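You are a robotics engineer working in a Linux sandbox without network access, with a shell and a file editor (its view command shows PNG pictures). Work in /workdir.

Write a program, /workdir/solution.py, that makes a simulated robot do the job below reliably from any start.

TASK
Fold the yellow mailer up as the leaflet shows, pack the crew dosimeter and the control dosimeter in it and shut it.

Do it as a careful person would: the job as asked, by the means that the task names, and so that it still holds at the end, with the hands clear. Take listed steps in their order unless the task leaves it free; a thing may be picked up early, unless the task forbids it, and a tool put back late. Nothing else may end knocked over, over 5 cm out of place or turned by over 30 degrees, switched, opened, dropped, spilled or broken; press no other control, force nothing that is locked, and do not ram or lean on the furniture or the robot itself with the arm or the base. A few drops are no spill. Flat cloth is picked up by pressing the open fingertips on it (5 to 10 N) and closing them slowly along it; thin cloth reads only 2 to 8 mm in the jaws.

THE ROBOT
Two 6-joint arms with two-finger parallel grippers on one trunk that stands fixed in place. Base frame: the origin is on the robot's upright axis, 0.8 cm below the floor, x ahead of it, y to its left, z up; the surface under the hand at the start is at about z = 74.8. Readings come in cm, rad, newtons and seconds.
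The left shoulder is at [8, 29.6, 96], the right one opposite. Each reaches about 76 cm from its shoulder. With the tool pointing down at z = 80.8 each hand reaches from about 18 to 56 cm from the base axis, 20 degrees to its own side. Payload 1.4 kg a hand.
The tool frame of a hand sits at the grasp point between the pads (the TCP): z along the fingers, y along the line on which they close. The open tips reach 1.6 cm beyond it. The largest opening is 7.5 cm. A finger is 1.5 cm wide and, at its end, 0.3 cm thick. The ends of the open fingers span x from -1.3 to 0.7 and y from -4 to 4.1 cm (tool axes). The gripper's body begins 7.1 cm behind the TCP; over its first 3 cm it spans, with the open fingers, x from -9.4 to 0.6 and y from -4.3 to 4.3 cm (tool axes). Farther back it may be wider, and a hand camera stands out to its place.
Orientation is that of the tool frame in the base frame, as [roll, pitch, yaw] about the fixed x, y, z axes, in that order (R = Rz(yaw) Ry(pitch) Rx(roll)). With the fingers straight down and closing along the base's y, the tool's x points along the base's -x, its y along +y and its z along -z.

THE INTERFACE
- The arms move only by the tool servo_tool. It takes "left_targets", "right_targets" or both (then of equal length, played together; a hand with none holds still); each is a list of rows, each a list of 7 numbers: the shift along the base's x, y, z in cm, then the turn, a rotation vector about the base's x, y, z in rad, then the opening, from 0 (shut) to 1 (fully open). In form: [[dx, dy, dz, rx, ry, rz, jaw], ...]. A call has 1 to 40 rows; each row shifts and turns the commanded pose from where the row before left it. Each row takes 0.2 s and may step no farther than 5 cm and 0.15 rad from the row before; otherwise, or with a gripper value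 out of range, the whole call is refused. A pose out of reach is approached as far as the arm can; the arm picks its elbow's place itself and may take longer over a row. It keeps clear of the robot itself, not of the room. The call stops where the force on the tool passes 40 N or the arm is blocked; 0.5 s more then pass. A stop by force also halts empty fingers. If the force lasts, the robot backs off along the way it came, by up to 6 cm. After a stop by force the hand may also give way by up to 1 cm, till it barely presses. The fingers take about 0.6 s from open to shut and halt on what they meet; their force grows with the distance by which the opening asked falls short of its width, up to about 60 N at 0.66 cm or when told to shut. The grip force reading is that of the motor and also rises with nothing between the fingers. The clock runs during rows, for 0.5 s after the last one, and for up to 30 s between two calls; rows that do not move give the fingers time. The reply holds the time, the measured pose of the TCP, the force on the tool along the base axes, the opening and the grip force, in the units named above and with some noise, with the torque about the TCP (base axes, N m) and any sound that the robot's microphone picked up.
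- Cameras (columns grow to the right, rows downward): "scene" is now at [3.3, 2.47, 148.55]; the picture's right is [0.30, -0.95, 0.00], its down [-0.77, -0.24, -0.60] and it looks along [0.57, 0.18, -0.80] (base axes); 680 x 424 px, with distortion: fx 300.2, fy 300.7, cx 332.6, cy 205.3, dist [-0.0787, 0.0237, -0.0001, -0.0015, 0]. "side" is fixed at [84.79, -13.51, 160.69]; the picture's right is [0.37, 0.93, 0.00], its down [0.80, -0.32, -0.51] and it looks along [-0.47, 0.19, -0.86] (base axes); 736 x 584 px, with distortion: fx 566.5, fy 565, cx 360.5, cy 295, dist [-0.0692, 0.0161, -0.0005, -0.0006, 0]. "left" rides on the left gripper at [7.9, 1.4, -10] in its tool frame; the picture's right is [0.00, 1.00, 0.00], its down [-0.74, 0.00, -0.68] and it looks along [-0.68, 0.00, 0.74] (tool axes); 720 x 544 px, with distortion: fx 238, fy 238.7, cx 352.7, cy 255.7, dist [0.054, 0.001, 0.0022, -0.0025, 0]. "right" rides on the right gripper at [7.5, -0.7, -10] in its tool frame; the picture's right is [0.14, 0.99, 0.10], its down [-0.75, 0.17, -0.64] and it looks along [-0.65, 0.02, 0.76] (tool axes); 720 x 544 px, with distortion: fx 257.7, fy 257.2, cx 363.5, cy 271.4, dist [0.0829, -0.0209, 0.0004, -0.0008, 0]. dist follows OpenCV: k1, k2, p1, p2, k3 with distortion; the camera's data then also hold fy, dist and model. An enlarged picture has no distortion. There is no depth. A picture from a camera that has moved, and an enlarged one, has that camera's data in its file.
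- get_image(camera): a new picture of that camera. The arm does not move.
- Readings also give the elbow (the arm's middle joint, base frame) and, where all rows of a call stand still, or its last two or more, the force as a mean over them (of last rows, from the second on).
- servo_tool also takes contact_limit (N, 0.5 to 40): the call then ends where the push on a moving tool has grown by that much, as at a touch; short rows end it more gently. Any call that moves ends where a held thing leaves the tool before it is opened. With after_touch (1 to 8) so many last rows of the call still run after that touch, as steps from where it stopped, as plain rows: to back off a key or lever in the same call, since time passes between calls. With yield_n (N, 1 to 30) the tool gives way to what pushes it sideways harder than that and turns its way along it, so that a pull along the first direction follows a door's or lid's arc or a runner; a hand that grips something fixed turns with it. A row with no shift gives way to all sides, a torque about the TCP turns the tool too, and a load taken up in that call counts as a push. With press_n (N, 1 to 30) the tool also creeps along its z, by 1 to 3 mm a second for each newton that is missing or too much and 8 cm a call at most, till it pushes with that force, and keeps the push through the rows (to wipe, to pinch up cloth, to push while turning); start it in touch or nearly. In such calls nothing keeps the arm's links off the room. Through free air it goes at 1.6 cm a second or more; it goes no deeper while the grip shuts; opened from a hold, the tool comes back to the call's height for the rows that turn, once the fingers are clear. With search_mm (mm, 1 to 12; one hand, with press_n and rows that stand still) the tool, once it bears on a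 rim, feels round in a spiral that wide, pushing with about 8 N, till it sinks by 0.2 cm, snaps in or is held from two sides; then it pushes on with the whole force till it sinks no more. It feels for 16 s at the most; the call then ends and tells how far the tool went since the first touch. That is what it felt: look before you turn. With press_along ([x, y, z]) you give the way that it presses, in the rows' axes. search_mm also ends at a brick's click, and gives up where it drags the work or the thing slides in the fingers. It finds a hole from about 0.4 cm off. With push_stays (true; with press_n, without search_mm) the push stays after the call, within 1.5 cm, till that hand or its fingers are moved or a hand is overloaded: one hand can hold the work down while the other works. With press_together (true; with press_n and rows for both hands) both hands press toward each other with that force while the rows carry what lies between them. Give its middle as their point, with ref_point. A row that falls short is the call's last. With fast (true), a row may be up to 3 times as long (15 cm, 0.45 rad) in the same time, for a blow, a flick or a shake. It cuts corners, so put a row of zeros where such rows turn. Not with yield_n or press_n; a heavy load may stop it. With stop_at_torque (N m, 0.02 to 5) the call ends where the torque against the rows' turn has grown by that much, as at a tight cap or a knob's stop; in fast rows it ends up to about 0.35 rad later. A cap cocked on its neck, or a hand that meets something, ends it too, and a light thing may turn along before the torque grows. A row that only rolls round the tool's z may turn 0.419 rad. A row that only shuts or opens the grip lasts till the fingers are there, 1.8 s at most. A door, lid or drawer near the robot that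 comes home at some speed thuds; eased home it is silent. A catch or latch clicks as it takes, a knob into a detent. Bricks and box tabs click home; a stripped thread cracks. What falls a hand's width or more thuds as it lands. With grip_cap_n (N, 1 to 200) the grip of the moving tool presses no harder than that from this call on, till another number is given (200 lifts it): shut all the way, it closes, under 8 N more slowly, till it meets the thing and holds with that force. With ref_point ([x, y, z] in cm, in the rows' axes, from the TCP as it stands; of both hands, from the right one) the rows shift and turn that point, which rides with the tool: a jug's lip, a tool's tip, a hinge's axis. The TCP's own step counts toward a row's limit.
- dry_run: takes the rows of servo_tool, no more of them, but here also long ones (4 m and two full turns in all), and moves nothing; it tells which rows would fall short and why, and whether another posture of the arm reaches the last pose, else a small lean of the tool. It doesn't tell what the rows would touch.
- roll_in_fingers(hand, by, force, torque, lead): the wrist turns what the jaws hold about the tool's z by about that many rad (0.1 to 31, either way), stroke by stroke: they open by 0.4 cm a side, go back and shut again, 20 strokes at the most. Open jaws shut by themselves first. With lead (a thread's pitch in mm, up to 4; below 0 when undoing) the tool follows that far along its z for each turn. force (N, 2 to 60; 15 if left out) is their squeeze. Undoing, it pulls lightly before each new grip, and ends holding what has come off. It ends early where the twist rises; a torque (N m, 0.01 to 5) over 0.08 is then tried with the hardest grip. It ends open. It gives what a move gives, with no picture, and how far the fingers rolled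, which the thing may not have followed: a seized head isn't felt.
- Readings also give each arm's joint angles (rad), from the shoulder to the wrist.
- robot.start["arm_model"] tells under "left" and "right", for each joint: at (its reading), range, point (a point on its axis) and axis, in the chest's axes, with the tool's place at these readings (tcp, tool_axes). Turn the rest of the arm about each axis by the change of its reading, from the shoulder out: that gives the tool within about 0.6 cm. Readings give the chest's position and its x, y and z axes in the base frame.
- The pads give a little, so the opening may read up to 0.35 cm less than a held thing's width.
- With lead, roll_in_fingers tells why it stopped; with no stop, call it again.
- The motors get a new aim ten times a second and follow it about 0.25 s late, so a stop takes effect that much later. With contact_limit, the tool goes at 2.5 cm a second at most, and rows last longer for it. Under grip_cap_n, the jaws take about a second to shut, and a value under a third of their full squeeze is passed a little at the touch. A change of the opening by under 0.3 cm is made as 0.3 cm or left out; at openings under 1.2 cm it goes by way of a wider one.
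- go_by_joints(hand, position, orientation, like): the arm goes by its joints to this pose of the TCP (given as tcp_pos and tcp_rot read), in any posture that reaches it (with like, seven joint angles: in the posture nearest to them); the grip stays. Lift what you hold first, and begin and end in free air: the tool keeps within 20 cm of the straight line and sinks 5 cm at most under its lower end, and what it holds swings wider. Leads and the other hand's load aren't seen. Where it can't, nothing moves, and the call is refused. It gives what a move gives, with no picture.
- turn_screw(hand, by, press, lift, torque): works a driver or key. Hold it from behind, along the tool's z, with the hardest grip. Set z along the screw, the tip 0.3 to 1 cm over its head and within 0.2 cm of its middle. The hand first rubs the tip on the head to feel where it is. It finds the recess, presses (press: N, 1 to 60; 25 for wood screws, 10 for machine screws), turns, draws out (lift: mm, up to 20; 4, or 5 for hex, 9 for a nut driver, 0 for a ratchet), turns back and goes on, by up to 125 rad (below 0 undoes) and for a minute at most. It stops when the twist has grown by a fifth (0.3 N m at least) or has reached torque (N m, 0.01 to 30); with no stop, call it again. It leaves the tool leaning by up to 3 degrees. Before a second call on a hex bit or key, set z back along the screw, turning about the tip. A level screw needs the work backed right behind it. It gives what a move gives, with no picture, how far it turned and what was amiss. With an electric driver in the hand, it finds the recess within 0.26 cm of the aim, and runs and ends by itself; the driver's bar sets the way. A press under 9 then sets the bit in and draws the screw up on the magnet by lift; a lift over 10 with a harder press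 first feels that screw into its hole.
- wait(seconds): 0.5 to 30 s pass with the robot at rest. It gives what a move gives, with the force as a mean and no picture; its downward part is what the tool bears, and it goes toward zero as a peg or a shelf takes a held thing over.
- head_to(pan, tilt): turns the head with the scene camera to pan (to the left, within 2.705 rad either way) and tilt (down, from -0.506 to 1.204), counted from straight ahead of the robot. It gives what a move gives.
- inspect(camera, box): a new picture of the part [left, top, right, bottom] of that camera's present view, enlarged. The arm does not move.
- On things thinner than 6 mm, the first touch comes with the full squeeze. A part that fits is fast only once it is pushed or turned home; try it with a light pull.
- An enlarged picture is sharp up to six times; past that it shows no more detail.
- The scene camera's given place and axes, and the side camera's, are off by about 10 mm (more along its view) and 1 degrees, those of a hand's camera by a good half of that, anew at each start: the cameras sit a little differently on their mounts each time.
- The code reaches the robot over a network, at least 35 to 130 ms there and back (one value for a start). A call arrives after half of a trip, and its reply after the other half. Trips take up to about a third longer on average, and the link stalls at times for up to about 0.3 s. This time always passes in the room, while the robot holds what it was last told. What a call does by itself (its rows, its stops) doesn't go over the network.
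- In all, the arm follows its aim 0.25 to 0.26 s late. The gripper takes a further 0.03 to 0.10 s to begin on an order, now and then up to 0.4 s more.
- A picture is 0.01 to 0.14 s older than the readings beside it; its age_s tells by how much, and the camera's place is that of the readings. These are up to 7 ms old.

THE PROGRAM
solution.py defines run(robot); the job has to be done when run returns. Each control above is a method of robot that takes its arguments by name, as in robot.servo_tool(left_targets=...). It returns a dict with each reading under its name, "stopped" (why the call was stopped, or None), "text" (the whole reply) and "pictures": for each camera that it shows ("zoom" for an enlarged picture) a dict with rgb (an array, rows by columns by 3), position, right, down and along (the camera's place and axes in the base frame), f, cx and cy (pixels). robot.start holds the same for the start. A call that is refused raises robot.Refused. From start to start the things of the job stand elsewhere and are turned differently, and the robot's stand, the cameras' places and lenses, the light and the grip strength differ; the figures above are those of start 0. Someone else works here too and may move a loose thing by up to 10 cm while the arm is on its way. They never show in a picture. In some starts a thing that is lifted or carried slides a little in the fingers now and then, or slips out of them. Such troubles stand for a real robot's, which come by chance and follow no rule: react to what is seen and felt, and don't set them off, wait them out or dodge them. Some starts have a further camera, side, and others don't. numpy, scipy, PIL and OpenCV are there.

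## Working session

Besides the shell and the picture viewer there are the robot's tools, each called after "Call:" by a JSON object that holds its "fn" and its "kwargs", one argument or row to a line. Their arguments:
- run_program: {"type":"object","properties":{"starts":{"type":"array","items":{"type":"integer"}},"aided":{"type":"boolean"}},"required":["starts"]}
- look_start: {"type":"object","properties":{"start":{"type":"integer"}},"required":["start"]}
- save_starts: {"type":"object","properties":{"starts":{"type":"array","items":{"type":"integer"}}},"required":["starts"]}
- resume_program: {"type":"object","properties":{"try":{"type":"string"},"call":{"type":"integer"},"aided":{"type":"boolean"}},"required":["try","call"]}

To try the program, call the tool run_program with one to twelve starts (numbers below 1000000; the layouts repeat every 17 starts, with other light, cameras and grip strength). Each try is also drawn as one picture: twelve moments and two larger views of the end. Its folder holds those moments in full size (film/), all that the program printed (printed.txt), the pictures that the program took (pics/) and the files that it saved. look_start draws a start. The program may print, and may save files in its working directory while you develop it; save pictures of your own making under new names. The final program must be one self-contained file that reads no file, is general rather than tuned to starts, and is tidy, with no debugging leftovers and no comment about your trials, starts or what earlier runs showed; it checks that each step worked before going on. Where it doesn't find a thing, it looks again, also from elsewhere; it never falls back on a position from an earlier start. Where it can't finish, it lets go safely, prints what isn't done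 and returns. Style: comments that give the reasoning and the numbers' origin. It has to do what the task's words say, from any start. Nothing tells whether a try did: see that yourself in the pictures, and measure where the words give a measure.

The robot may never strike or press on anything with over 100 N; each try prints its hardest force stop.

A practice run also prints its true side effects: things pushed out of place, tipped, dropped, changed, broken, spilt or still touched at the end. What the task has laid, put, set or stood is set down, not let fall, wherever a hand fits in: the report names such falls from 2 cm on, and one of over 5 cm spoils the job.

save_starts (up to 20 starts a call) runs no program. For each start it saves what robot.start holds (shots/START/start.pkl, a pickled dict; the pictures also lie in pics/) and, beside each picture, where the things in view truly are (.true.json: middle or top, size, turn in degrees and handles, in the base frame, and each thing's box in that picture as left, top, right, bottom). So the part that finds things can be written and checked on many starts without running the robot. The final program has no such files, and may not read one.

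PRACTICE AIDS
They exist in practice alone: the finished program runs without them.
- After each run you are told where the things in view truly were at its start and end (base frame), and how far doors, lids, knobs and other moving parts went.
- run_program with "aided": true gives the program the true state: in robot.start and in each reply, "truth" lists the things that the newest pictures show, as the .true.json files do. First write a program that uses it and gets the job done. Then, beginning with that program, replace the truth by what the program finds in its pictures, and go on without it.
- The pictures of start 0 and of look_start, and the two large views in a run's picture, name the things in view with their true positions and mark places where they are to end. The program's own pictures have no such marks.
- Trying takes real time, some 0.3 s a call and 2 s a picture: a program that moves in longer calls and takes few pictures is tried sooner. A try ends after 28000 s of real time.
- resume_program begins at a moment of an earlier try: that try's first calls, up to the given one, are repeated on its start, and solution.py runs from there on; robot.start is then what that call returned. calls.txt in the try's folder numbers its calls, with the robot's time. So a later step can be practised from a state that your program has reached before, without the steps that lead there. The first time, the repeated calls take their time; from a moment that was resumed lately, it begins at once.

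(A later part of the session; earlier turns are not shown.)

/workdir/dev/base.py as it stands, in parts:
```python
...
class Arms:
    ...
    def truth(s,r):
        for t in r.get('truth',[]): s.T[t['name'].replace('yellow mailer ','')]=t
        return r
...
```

```bash
cd /workdir/dev; cat p2.py; cat kin.py
```

```text
def turn_round(A,b,s):
    """s holds the front wall"""
    h=HN[s]; b.turn=0; b.update(); p,R=A.cmd[h]; p=b.M.T@(p-b.o)+.5*Z; R=b.M.T@R
    d=(-90-b.yaw+180)%360-180; o1=np.array([39.,0,b.o[2]])
    at=lambda t,k:(b.o+(o1-b.o)*t+rot(Z,b.yaw+d*t*k)@p,rot(Z,b.yaw+d*t*k)@R,0)
    k=max(k for k in np.arange(.5,1.01,.02) if margin(h,*at(1,k)[:2])>.12)
    A.go(**{h:[at(t,k) for t in np.linspace(0,1,7)],HN[-s]:([30,s*36,92],DOWN,0)},speed=10,tag='turned')
    p,R,_=at(1,k); A.go(**{h:[(p,R,.7),(p+7*Z,R,.7),([32,-s*30,88],DOWN,0)]},speed=10,tag='released'); b.update()
def grip_pose(b,s,a=90,gap=0,up=0,out=0):
    return turned(b,b.at(s,(b.L/2-4,-b.W/2-out,b.H-2.7+up),lean=36,spin=-90,gap=gap),np.array([0,-b.W/2,0]),X,90-a)
def take_front(A,b,s,a=88):
    h=HN[s]
    A.go(**{h:[grip_pose(b,s,a,6,5,1.8),grip_pose(b,s,a,6,.3,1.8)]},speed=10,tag='round F')
    A.go(**{h:[grip_pose(b,s,a,g,.3,1.8-.2*(6-g)) for g in np.linspace(6,0,8)]},grip_cap_n=200,hold=2,tag='pinch F'); b.update()
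    b.o[:2]=39,0; b.M=rot(Z,-90)
    A.go(**{h:loaded(h,grip_pose(b,s,89),-2*Z)},speed=6,turn=.3,tag='held F'); b.update()
def back_ear(A,b,s):
    L,W,H=b.L,b.W,b.H; h=HN[s]; r=.31*W; u=L/2-.22
    back=lambda e,l,p,r=r,z=.9:b.at(s,(u+r*cosd(e)+.4*sind(e),W/2+.2-r*sind(e)+.6*cosd(e),z),lean=l,pitch=p)
    A.go(**{h:[back(-15,45,0,9,4),back(-15,45,0,8,1.5),back(-40,45,0,r+.8)]},speed=12,tag='behind ear')
    A.go(**{h:[back(0,45,0),back(30,42,10),back(60,36,25),back(90,28,35)]},speed=6,tag='be 90')
    A.go(**{h:[back(115,28,37),back(140,28,37),back(165,28,37)]},speed=6,hold=22,tag='be 165')
    A.go(**{h:[back(140,28,37),back(115,28,37),back(90,28,37),b.at(s,(u+4,W/2-r,1.5),lean=28,pitch=35)]},speed=8,tag='be done'); b.update()
def front_ear(A,b,s):
    L,W,H=b.L,b.W,b.H; h=HN[s]; r=.3*W; u=L/2-.22
    front=lambda e,r=r,z=H-2.8:b.at(s,(u+r*cosd(e)+.6*sind(e)-.5,-W/2+.2+r*sind(e)-.9*cosd(e),z),lean=np.interp(e,(60,150),(0,18)),pitch=28,az=np.interp(e,(30,150),(-65,-15)))
    A.go(**{h:[b.at(s,(u+9,0,3),lean=10,pitch=30,az=-35),front(-15,8.5),front(-30,r+.8)]},speed=12,tag='before ear')
    A.go(**{h:[front(e) for e in (0,30,60,90,115,140,168)]},speed=6,hold=1,tag='fe 165')
    A.go(**{h:[front(e) for e in (140,115,90)]+[b.at(s,(u+4,-W/2+r,3),lean=10,pitch=28,az=-35)]},speed=8,tag='fe done'); b.update()
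def nudge(A,b,s):
    L,W,H=b.L,b.W,b.H; h=HN[s]; at=lambda du,dy:b.at(s,(L/2+du,W/2+dy,H+.62*W),lean=55)
    A.go(**{h:[at(7,-4),at(7,4),at(.8,4)]},speed=12,tag='behind wing')
    A.go(**{h:[at(.8,-2),at(.8,1),at(7,1)]},speed=5,tag='nudged')
def side_wall(A,b,s,first=True):
    L,W,H=b.L,b.W,b.H; h=HN[s]; g=HN[-s]; R=2*H+.4; v=-1; N=-s*b.M[:,0]
    p0,R0_=A.cmd[g]
    at=lambda r,a,l,p=20:b.at(s,polar(L/2,v,r,a),lean=l,pitch=p)
    up=(p0+4.5*Z+.7*b.M[:,1],R0_) if first else turned(b,(p0+Z,R0_,0),np.array([-s*L/2,0,0]),Y,-s*9)
    A.go(**{g:up,h:at(R+2.5,8,50)},speed=12,tag='lifted')
    A.go(**{h:[at(R+2,1.5,50),at(R-2,2,50)]},speed=6,tag='under')
    A.go(**{g:(p0,R0_),h:at(R-2,22,50)},speed=6,tag='lowered')
    A.go(**{h:[at(R-2,a,l,p) for a,l,p in ((40,48,23),(60,45,26),(78,42,30),(92,40,32))]},speed=8,tag='O 90')
    r=H-1.8
    def over(a,l,gap=0,f=2,dz=0):
        t=np.array([L/2-.3-r*sind(a)+.3*cosd(a),v,H+.2+r*cosd(a)+.15*sind(a)+dz])
        return loaded(h,b.at(s,t,lean=l,pitch=32,gap=gap,finger=1),f*(cosd(a)*N-sind(a)*Z))
    A.go(**{h:[over(a,l,gap) for a,l,gap in ((10,35,4),(30,30,5.5),(55,25,5.8),(80,22,5.6))]},speed=5,tag='I 80')
    A.go(**{h:[over(a,l,(r*sind(a)+.8)/cosd(l),2*(a<130)) for a,l in ((100,15),(120,8),(140,4))]},speed=4,tag=f'I 140')
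    A.go(**{h:over(160,2,r*sind(160)+.8,0,.7)},speed=4,tag=f'I 160')
    p=b.at(s,(L/2-.3,v,H+1-r),pitch=32)
    A.go(**{h:p},speed=4,hold=8,grip_cap_n=4,tag='squeezed')
    A.go(**{h:loaded(h,p,-10*Z)},speed=4,hold=3,grip_cap_n=3,tag='seated')
    A.go(**{h:(A.pose(h)[0],p[1])},speed=5,tag='eased')
LIM=np.array([[-2.583,3.019],[-1.536,2.059],[0.035,3.054],[-1.536,1.536],[0.035,3.107],[-2.059,2.059]])
def ik(h,p,R,pts=False):
    s=1 if h=='left' else -1
    x,y,z=R.T
    W=np.asarray(p,float)-4.4*x-16.63*z
    b=np.array([6,30*s,96.]); d=W-b
    az=np.arctan2(d[1],d[0]); e=np.array([np.cos(az),np.sin(az),0]); n=np.cross(Z,e)
    l=unit(z-n*(z@n)); J4=W-7.39*l
    r=(J4-b)@e-2.0; hh=J4[2]-96
    a,c=26.4,25.22; D=np.hypot(r,hh)
    if D>a+c or D<3: return None
    el=np.arctan2(hh,r)+np.arccos((a*a+D*D-c*c)/(2*a*D))
    fo=np.arctan2(hh-a*np.sin(el),r-a*np.cos(el))
    q2=np.pi/2-el; q3=el-fo+0.240; q4=fo-np.arctan2(l[2],l@e)-0.240
    q4=(q4+np.pi)%(2*np.pi)-np.pi
    q5=np.pi/2+s*np.arcsin(z@n)
    x0=np.cross(n,l); q6=-s*np.arctan2(np.cross(x0,x)@z,x0@x)
    q=np.array([-s*az,q2,q3,q4,q5,q6])
    if pts: return q,[b+2*e,b+2*e+a*(np.cos(el)*e+np.sin(el)*Z),J4,W]
    return q
def margin(h,p,R):
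    q=ik(h,p,R)
    if q is None: return -1
    return np.minimum(q-LIM[:,0],LIM[:,1]-q).min()
def fk(h,q):
    """pose and Jacobian (cm, rad)"""
    s=1 if h=='left' else -1
    az=-s*q[0]; e=np.array([np.cos(az),np.sin(az),0]); n=np.cross(Z,e)
    d=lambda a:np.cos(a)*e+np.sin(a)*Z
    b=np.array([6,30*s,96.]); J2=b+2*e
    el=np.pi/2-q[1]; J3=J2+26.4*d(el)
    fo=el-q[2]+.240; J4=J3+25.22*d(fo)
    l=d(fo-q[3]-.240); W=J4+7.39*l; x0=np.cross(n,l)
    t=s*(q[4]-np.pi/2); z=np.cos(t)*l+np.sin(t)*n
    x=np.cos(q[5])*x0-s*np.sin(q[5])*np.cross(z,x0)
    p=W+4.4*x+16.63*z
    ax=np.array([-s*Z,n,n,n,-s*x0,-s*z]); pts=np.array([b,J2,J3,J4,W,W])
    return p,np.c_[x,np.cross(z,x),z],np.r_[np.cross(ax,p-pts).T,ax.T]
KP=np.array([80,80,80,10,10,10.])
def loaded(h,pose,force):
    """command that makes the finger tips push with force (N) while they stay at pose"""
    p,R,j=pose; q=ik(h,p,R)
    if q is None: return pose
    J=fk(h,q)[2]; f=np.asarray(force,float)/100
    return (*fk(h,q+J.T@np.r_[f,np.cross(1.6*R[:,2],f)]/KP)[:2],j)
```

```bash
cd /workdir/dev; cat base.py; cat aid.py; cat geo.py | head -80
```

```text
import numpy as np, json, time, cv2, pickle
from scipy.spatial.transform import Rotation as Rot
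np.set_printoptions(precision=1, suppress=True, linewidth=200)
HANDS=('left','right')
def unit(v):
    v=np.asarray(v,float); return v/np.linalg.norm(v)
def rot(axis,deg): return Rot.from_rotvec(unit(axis)*np.radians(deg)).as_matrix()
X,Y,Z=np.eye(3)
DOWN=np.diag([-1.,1,-1])
R0=np.c_[-Y,-X,-Z]
def sind(a): return np.sin(np.radians(a))
def cosd(a): return np.cos(np.radians(a))
def frame(z,x):
    z=unit(z); x=unit(np.asarray(x,float)-z*np.dot(x,z)); return np.c_[x,np.cross(z,x),z]
RESUME=None
class Halt(Exception): pass
def say(*a):
    with open('log.txt','a') as f: print(*a,file=f)
class Arms:
    def __init__(s,robot):
        s.robot=robot; s.last=robot.start; s.hist=[]; s.T={}
        if 'left_tcp_pos' not in s.last: s.last=robot.wait(seconds=0.5)
        s.cmd={h:s.pose(h) for h in HANDS}
        s.jaw={h:min(1,max(0,s.last[h+'_finger_gap']/7.5)) for h in HANDS}
        if RESUME: s.cmd={h:(np.array(RESUME['cmd'][h][0]),np.array(RESUME['cmd'][h][1])) for h in HANDS}; s.jaw=RESUME['jaw']
        s.truth(robot.start)
        try: s.pic('side'); s.side=True
        except robot.Refused: s.side=False
    def pose(s,h):
        return np.array(s.last[h+'_tcp_pos'],float),Rot.from_euler('xyz',s.last[h+'_tcp_rot']).as_matrix()
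    def force(s,h): return np.array(s.last[h+'_contact_force'],float)
    def go(s,speed=15,turn=0.6,hold=0,tag='',**kw):
        paths={h:kw.pop(h) for h in HANDS if h in kw}
        paths={h:(p if isinstance(p,list) else [p]) for h,p in paths.items()}
        n=max(len(p) for p in paths.values())
        cur={h:(*s.cmd[h],s.jaw[h]) for h in paths}
        rows={h:[] for h in paths}; ends={h:[] for h in paths}
        for i in range(n):
            seg={}; k=1
            for h,p in paths.items():
                w=p[min(i,len(p)-1)]; w=tuple(w)+(None,)*(3-len(w))
                p0,R0,j0=cur[h]
                p1=p0 if w[0] is None else np.asarray(w[0],float); R1=R0 if w[1] is None else w[1]; j1=j0 if w[2] is None else w[2]
                rv=Rot.from_matrix(R1@R0.T).as_rotvec()
                k=max(k,int(np.ceil(np.linalg.norm(p1-p0)/(speed*.2)-1e-6)),int(np.ceil(np.linalg.norm(rv)/(turn*.2)-1e-6)),int(np.ceil(abs(j1-j0)/.3)))
                seg[h]=(p0,R0,j0,p1-p0,rv,j1); cur[h]=(p1,R1,j1)
            for h,(p0,R0,j0,d,rv,j1) in seg.items():
                for m in range(1,k+1):
                    j=j0+(j1-j0)*m/k
                    rows[h].append([*map(float,d/k),*map(float,rv/k),float(np.clip(j,0,1))])
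                    ends[h].append((p0+d*m/k,Rot.from_rotvec(rv*m/k).as_matrix()@R0,j))
        for h in paths:
            ms=[margin(h,e[0],e[1]) for e in ends[h]]; i=int(np.argmin(ms))
            if ms[i]<0.03: print('IK!',tag,h,i,len(ms),ms[i],ik(h,*ends[h][i][:2]))
            for _ in range(hold): rows[h].append([0.]*6+[rows[h][-1][6]]); ends[h].append(ends[h][-1])
        N=len(rows[h])
        for a in range(0,N,40):
            s.last=s.robot.servo_tool(**{h+'_targets':rows[h][a:a+40] for h in paths},**kw)
            for h in paths:
                e=ends[h][min(a+40,N)-1]; s.cmd[h]=e[:2]; s.jaw[h]=e[2]
            if s.last['stopped'] or 'out of reach' in s.last['text']:
                for h in (paths if 'out of reach' in s.last['text'] else HANDS): s.cmd[h]=s.pose(h)
                if 'contact_limit' not in kw:
                    s.log(tag,list(paths)); raise Halt(f'{tag} {s.extra()}')
                break
        s.log(tag,list(paths))
        return s.last['stopped']
    def extra(s):
        known=('t:','left_','right_','left joints','right joints','chest','head pan')
        return [l for l in s.last['text'].split('\n') if not l.startswith(known)]
    def log(s,tag,hs=HANDS):
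        r=s.last; out=f"{r['t']:.1f} {tag}"; s.truth(r)
        for h in hs:
            p,R=s.pose(h)
            out+=f" | {h[0]} e{p-s.cmd[h][0]} F{np.array(r[h+'_contact_force']).round(0)} g{r[h+'_finger_gap']}"
        say(out,*[e[:90] for e in s.extra()],'::',angs(r))
        s.hist.append(dict(tag=tag,cmd=dict(s.cmd),jaw=dict(s.jaw),**{k:v for k,v in r.items() if k!='pictures'}))
        pickle.dump(s.hist,open('hist.pkl','wb'))
    def truth(s,r):
        for t in r.get('truth',[]): s.T[t['name'].replace('yellow mailer ','')]=t
        return r
    def pic(s,cam,box=None):
        r=s.robot.get_image(camera=cam) if box is None else s.robot.inspect(camera=cam,box=[int(b) for b in box])
        s.truth(r)
        return r

def run(robot):
    try: main(robot)
    except Halt as e: print('HALT',e)
SH={'front wall':'F','back wall':'B','lid':'lid','tuck flap':'tuck'}
for a in ('left','right'):
    for n,k in (('front ear','fe'),('back ear','be'),('outer wall','O'),('wall top','T'),('inner wall','I'),('lid wing','W')): SH[a+' '+n]=a[0]+k
def angs(r):
    T={t['name'].replace('yellow mailer ',''):t for t in r.get('truth',[])}
    m=T.get('yellow mailer')
    return (f"{m['centre']} {m['yaw']:.0f}/{m['tilt']} " if m else '')+' '.join(f"{SH[n]}={T[n]['now']:.0f}" for n in SH if n in T and abs(T[n]['now'])>1.5)
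class Box:
    def __init__(b,A): b.A=A; b.turn=0; b.update()
    def update(b):
        m=b.A.T['yellow mailer']; b.L,b.W=m['size'][:2]; b.o=np.array([*m['centre'][:2],m['foot_top_z'][0]]); b.M=rot(Z,m['yaw']+b.turn); b.yaw=m['yaw']; b.H=HS[min(HS,key=lambda k:abs(k[0]-b.L)+abs(k[1]-b.W))]
    def at(b,s,tip,lean=0,az=0,pitch=0,gap=0,finger=0,spin=0):
        # tip=(u,y,z), u=s*x; finger +1 inner/upper, -1 outer/lower
        R=rot(Z,-s*az)@rot(Y,s*lean)@rot(X,pitch)@R0@rot(Z,s*spin)
        p=np.array([s*tip[0],tip[1],tip[2]])-1.6*R[:,2]-s*finger*gap/2*R[:,1]
        return b.o+b.M@p,b.M@R,gap/7.5
    def snap(b,cams=('side',),size=26):
        for cam in [c if c in b.cams else 'scene' for c in cams]:
            c=b.cams[cam]; d=b.o+6*Z-np.array(c['position']); z=d@c['along']; u=c['cx']+c['f']*(d@c['right'])/z; v=c['cy']+c['f']*(d@c['down'])/z
            hw=c['f']*size/z; h,w=c['shape']
            b.A.pic(cam,[max(0,u-hw),max(0,v-hw*.8),min(w,u+hw),min(h,v+hw*.8)])
    def getcams(b):
        b.cams={}
        for cam in [c for c in ('side','scene') if c=='scene' or b.A.side]:
            c=dict(b.A.pic(cam)['pictures'][cam]); c['shape']=c.pop('rgb').shape[:2]; b.cams[cam]=c
HN={1:'right',-1:'left'}

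HS={(18.8, 11.8): 4.92, (15.8, 11.9): 5.5, (16.4, 12.9): 5.16, (18.2, 11.4): 4.9, (15.6, 12.7): 5.68, (16.9, 11.0): 5.2, (16.6, 12.8): 5.03, (18.0, 12.2): 4.88, (17.1, 12.2): 5.74, (16.4, 12.7): 5.14, (17.1, 12.6): 5.59, (18.3, 11.5): 5.13, (17.4, 10.6): 4.71, (17.3, 12.5): 5.35, (17.7, 11.9): 5.63, (17.0, 11.2): 5.21, (18.4, 11.8): 5.78}
import numpy as np, cv2
from scipy.spatial.transform import Rotation as Rot
from scipy.optimize import least_squares
X,Y,Z=np.eye(3)
def unit(v):
    v=np.asarray(v,float); return v/np.linalg.norm(v)
def rot(axis,deg): return Rot.from_rotvec(unit(axis)*np.radians(deg)).as_matrix()
def sind(a): return np.sin(np.radians(a))
def cosd(a): return np.cos(np.radians(a))
```

```bash
cd /workdir/dev; cat util.py; cat m.py; cat col.py; cat l2.sh lg.sh; ls old; ls ../runs | tail -30; ls ../runs/050_* | head -40
```

```text
import numpy as np, json, glob, cv2, pickle, sys, os
from PIL import Image
def loadpic(f):
    d=json.load(open(f.replace('.png','.json')))
    for k in ('position','right','down','along','dist'):
        if k in d: d[k]=np.array(d[k],float)
    d['rgb']=np.array(Image.open(f).convert('RGB')); return d
def proj(c,P):
    d=np.atleast_2d(P)-c['position']; z=d@c['along']; x=d@c['right']/z; y=d@c['down']/z
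    k1,k2,p1,p2,k3=c.get('dist',np.zeros(5)); r2=x*x+y*y; g=1+k1*r2+k2*r2**2+k3*r2**3
    return np.c_[c['cx']+c['f']*(x*g+2*p1*x*y+p2*(r2+2*x*x)),c['cy']+c.get('fy',c['f'])*(y*g+p1*(r2+2*y*y)+2*p2*x*y)]
def montage(ims,cols,out,w=None):
    w=w or max(i.shape[1] for i in ims)
    ims=[cv2.resize(i,(w,int(i.shape[0]*w/i.shape[1])),interpolation=cv2.INTER_AREA) for i in ims]
    rows=[]
    for a in range(0,len(ims),cols):
        h=max(i.shape[0] for i in ims[a:a+cols]); R=np.zeros((h,w*cols,3),np.uint8)
        for k,i in enumerate(ims[a:a+cols]): R[:i.shape[0],k*w:k*w+w]=i
        rows.append(R)
    Image.fromarray(np.vstack(rows)).save(out)
#!/usr/bin/env python3
import sys; sys.path.insert(0,'/workdir/dev')
from util import *
# m.py run pattern cols width [slice]
run=sorted(glob.glob('/workdir/runs/*'))[-1] if sys.argv[1]=='-' else glob.glob(f'/workdir/runs/{sys.argv[1]}*')[0]
fs=[f for f in sorted(glob.glob(run+'/pics/*'+sys.argv[2]+'*.png')) if not os.path.basename(f).startswith('000')]
if len(sys.argv)>5: fs=eval('fs['+sys.argv[5]+']')
ims=[]
for f in fs:
    im=np.array(Image.open(f).convert('RGB')); cv2.putText(im,os.path.basename(f)[:-4],(5,22),0,.7,(255,255,255),2); ims.append(im)
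montage(ims,int(sys.argv[3]),'/tmp/a.png',int(sys.argv[4])); print(run,len(fs))
from geo import *
import itertools
np.set_printoptions(precision=1,suppress=True,linewidth=200)
exec(open('/workdir/dev/kin.py').read()); exec(open('/workdir/dev/model.py').read())
R0=np.c_[-Y,-X,-Z]; HN={1:'right',-1:'left'}
def line(a,b,d=.5):
    a,b=np.array(a,float),np.array(b,float); n=int(np.linalg.norm(b-a)/d)+2; return a+np.linspace(0,1,n)[:,None]*(b-a)
def boxpts(lo,hi,d=1.):
    g=[np.linspace(l,h,int((h-l)/d)+2) for l,h in zip(lo,hi)]; P=np.array(list(itertools.product(*g)))
    return P[((P==lo)|(P==hi)).sum(1)>=2]
def handpts(gap):
    prof=[(.6,-6.3),(.6,1.6),(-.5,1.6),(-5.5,-3.6),(-9.4,-5.3),(-9.6,-6.3)]
    e=np.vstack([line(a,b) for a,b in zip(prof,prof[1:])]); th=np.interp(e[:,1],(-6.3,-4.9,-1,1.6),(2.6,2.4,.7,.25))*np.interp(e[:,0],(-9.6,-5,-1),(.7,.8,1))
    f=np.vstack([np.c_[e[:,0],s*(gap/2+k*th),e[:,1]] for s in(1,-1) for k in(0,1)])
    return dict(tip=f[f[:,2]>0],finger=f[f[:,2]<=0],body=boxpts([-9.8,-4.5,-8.7],[.6,4.5,-6.8]),cam=np.r_[boxpts([6.6,-2.4,-13],[9.8,2.4,-9.6]),line((-2,0,-11.5),(7,0,-11.5),1)])
def pdist(P,c,n):
    a=c; b=np.roll(c,-1,0); d=b-a; t=np.clip(((P[:,None]-a)*d).sum(2)/(d*d).sum(1),0,1); e=np.linalg.norm(P[:,None]-a-t[...,None]*d,axis=2).min(1)
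    sd=np.cross(d,P[:,None]-a)@n
    if len(c)==10 and abs(c[0,0])<.5: sd=sd[:,[2,3,4,5]]
    return np.where((sd>=0).all(1),abs((P-c[0])@n),e)
def at(s,tip,lean=0,az=0,pitch=0,gap=0,finger=0,spin=0):
    R=rot(Z,-s*az)@rot(Y,s*lean)@rot(X,pitch)@R0@rot(Z,s*spin)
    return np.array([s*tip[0],tip[1],tip[2]])-1.6*R[:,2]-s*finger*gap/2*R[:,1],R,gap
def clear(pose,F,skip=(),o=(39,0,74),s=1,yaw=-90):
    p,R,gap=pose; M=rot(Z,yaw); out={}
    for k,P in handpts(gap).items():
        P=p+P@R.T
        out[k,'table']=P[:,2].min(); out[k,'beam']=(o+P@M.T)[:,0].min()-17
        for n,(c,nn) in F.items():
            if (k,n) not in skip: out[k,n]=pdist(P,c,nn).min()
    out['ik',0]=10*margin(HN[s],o+M@p,M@R)
    return out
def worst(out,n=3): return ' '.join(f"{k[0]}/{k[1] if isinstance(k[1],(str,int)) else k[1][0]}={v:.1f}" for k,v in sorted(out.items(),key=lambda x:x[1])[:n])
DIMS=[(15.6,12.7,5.7),(17.4,10.6,4.7),(18.4,11.2,5.8)]
def best(fn,grid,top=3):
    res=[]
    for v in itertools.product(*grid.values()):
        kw=dict(zip(grid,v)); o={}
        for D in DIMS:
            for k,x in fn(*D,**kw).items(): o[k]=min(o.get(k,99),x)
        sv=sorted(o.values()); res.append((sv[0]+.1*sv[1]+.05*sv[2],kw,o))
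    res.sort(key=lambda r:-r[0])
    for r in res[:top]: print('   ',r[1],worst(r[2],4))
#!/bin/bash
# l2.sh from-pattern exclude width
n=$(ls /workdir/runs | tail -1 | cut -c1-3)
for d in /workdir/runs/${n}_start*; do echo $d; sed -n "/${1:-.}/,\$p" $d/log.txt | grep -Ev "${2:-above}" | sed 's/ g0.0[0-9]* / /g; s/\. / /g; s/\.\]/]/g; s/  */ /g; s/\[ /[/g' | cut -c1-${3:-180}; done
#!/bin/bash
# last run's logs
n=$(ls /workdir/runs | tail -1 | cut -c1-3)
for d in /workdir/runs/${n}_start${2:-*}; do echo $d; grep -Ev "${1:-above|park}" $d/log.txt | cut -c1-${3:-170}; done
aid.py
an.py
base.py
e1.py
e10.py
e11.py
e12.py
e13.py
e2.py
e3.py
e4.py
e5.py
e6.py
e7.py
e8.py
e9.py
feas.py
mk.py
mk.sh
p1.py
p1_old.py
p2.py
rect.py
steps.py
tips.py
032_start21
032_start4
033_start1
033_start4
034_start1
034_start21
034_start38
035_start2
035_start4
036_start2
036_start4
037_start2
037_start4
038_start4
039_start4
040_start4
041_start2
041_start4
042_start2
043_start2
043_start4
044_start4
045_start4
046_start4
047_start4
048_start4
049_start3
050_start2
050_start3
050_start7
../runs/050_start2:
calls.txt
film
film.png
fit.pkl
hist.pkl
log.txt
pics
printed.txt
shots.pkl
solution.py
truth.json

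../runs/050_start3:
calls.txt
film
film.png
fit.pkl
hist.pkl
log.txt
pics
printed.txt
shots.pkl
solution.py
truth.json

../runs/050_start7:
calls.txt
film
film.png
fit.pkl
hist.pkl
log.txt
pics
printed.txt
shots.pkl
solution.py
truth.json
```

View /workdir/start0/pics/000_scene.png

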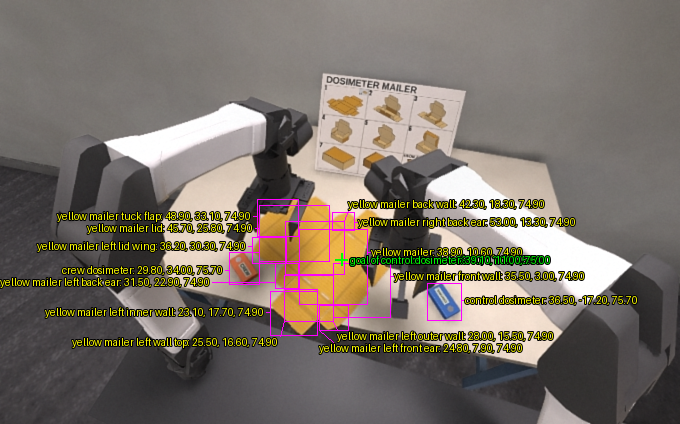

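```bash
cd /workdir/dev; ls ../runs | head -60 | tr '\n' ' '; ls ../runs/015_*/pics | head -30; python3 -c "
import json
t=json.load(open('/workdir/runs/050_start2/truth.json'))
print(type(t)); 
for x in (t if isinstance(t,list) else t.values()): print(x)
" | cut -c1-330 | head -30
```

```text
002_start3 003_start3 004_start3 005_start3 006_start2 007_start2 008_start2 009_start2 010_start2 011_start2 012_start2 013_start2 014_start2 015_start0 015_start1 015_start12 015_start2 015_start3 015_start7 016_start2 017_start2 018_start2 019_start2 019_start6 020_start2 021_start2 022_start2 023_start2 023_start5 024_start2 025_start2 026_start2 027_start2 028_start0 028_start1 028_start12 028_start4 029_start4 030_start4 031_start4 032_start1 032_start18 032_start21 032_start4 033_start1 033_start4 034_start1 034_start21 034_start38 035_start2 035_start4 036_start2 036_start4 037_start2 037_start4 038_start4 039_start4 040_start4 041_start2 041_start4 ../runs/015_start0/pics:
000_left.json
000_left.png
000_right.json
000_right.png
000_scene.json
000_scene.png
000_side.json
000_side.png
003_scene.json
003_scene.png
004_zoom.json
004_zoom.png

../runs/015_start1/pics:
000_left.json
000_left.png
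000_right.json
000_right.png
000_scene.json
000_scene.png
000_side.json
000_side.png
003_scene.json
003_scene.png
004_zoom.json
004_zoom.png

../runs/015_start12/pics:
000_left.json
<class 'dict'>
{'name': 'yellow mailer', 'centre': [41.5, 1.8, 74.5], 'size': [16.4, 12.9, 0.2], 'yaw': -86.0, 'tilt': 0, 'foot_top_z': [74.4, 74.6]}
{'name': 'crew dosimeter', 'centre': [55.3, 28.2, 75.4], 'size': [8.2, 4.6, 1.9], 'yaw': -135.0, 'tilt': 0, 'foot_top_z': [74.4, 76.3]}
{'name': 'yellow mailer inside', 'top': [42.0, 1.9, 74.6], 'size': [12.4, 10.3], 'yaw': -86.0}
{'name': 'control dosimeter', 'centre': [35.5, -31.3, 75.4], 'size': [8.2, 4.6, 1.9], 'yaw': 84.0, 'tilt': 0, 'foot_top_z': [74.4, 76.3]}
{'name': 'yellow mailer right front ear', 'centre': [33.3, -9.5, 74.5], 'handles': [[33.9, -11.7, 74.5]], 'moves': 'turns', 'axis': [-1.0, -0.06, 0.0], 'pivot': [32.9, -6.7, 74.5], 'now': -0.0, 'shut_open': [90.0, 0.0]}
{'name': 'yellow mailer right wall top', 'centre': [42.4, -11.8, 74.5], 'moves': 'turns', 'axis': [-1.0, -0.06, 0.0], 'pivot': [42.4, -11.5, 74.5], 'now': 0.0, 'shut_open': [90.0, 0.0]}
{'name': 'yellow mailer right outer wall', 'centre': [42.2, -9.0, 74.5], 'moves': 'turns', 'axis': [-1.0, -0.06, 0.0], 'pivot': [42.1, -6.4, 74.5], 'now': 0.0, 'shut_open': [90.0, 0.0]}
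{'name': 'yellow mailer right inner wall', 'centre': [42.6, -14.6, 74.5], 'handles': [[42.7, -16.3, 74.5]], 'moves': 'turns', 'axis': [-1.0, -0.06, 0.0], 'pivot': [42.4, -12.0, 74.5], 'now': 0.0, 'shut_open': [90.0, 0.0]}
{'name': 'yellow mailer front wall', 'centre': [32.5, 1.3, 74.5], 'moves': 'turns', 'axis': [-0.06, 1.0, 0.0], 'pivot': [35.1, 1.4, 74.5], 'now': 0.0, 'shut_open': [90.0, 0.0]}
{'name': 'yellow mailer right back ear', 'centre': [51.1, -8.4, 74.5], 'handles': [[50.9, -10.7, 74.5]], 'moves': 'turns', 'axis': [-1.0, -0.06, 0.0], 'pivot': [51.1, -5.5, 74.5], 'now': 0.0, 'shut_open': [90.0, 0.0]}
{'name': 'yellow mailer left front ear', 'centre': [32.0, 12.0, 74.5], 'handles': [[32.2, 14.3, 74.5]], 'moves': 'turns', 'axis': [1.0, 0.06, 0.0], 'pivot': [31.9, 9.2, 74.5], 'now': -0.0, 'shut_open': [90.0, 0.0]}
{'name': 'yellow mailer back wall', 'centre': [50.6, 2.4, 74.5], 'moves': 'turns', 'axis': [0.06, -1.0, 0.0], 'pivot': [48.0, 2.2, 74.5], 'now': -0.0, 'shut_open': [90.0, 0.0]}
{'name': 'yellow mailer left outer wall', 'centre': [40.8, 12.6, 74.5], 'moves': 'turns', 'axis': [1.0, 0.06, 0.0], 'pivot': [41.0, 10.0, 74.5], 'now': 0.0, 'shut_open': [90.0, 0.0]}
{'name': 'yellow mailer left wall top', 'centre': [40.7, 15.5, 74.5], 'moves': 'turns', 'axis': [1.0, 0.06, 0.0], 'pivot': [40.7, 15.2, 74.5], 'now': 0.0, 'shut_open': [90.0, 0.0]}
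{'name': 'yellow mailer right lid wing', 'centre': [60.4, -6.3, 74.5], 'handles': [[61.9, -7.9, 74.5]], 'moves': 'turns', 'axis': [-1.0, -0.06, 0.0], 'pivot': [59.9, -4.4, 74.5], 'now': 0.0, 'shut_open': [90.0, 0.0]}
{'name': 'yellow mailer left back ear', 'centre': [49.7, 13.2, 74.5], 'handles': [[49.2, 15.4, 74.5]], 'moves': 'turns', 'axis': [1.0, 0.06, 0.0], 'pivot': [50.1, 10.4, 74.5], 'now': 0.0, 'shut_open': [90.0, 0.0]}
{'name': 'yellow mailer left inner wall', 'centre': [40.5, 18.2, 74.5], 'handles': [[40.4, 20.0, 74.5]], 'moves': 'turns', 'axis': [1.0, 0.06, 0.0], 'pivot': [40.7, 15.7, 74.5], 'now': 0.0, 'shut_open': [90.0, 0.0]}
```

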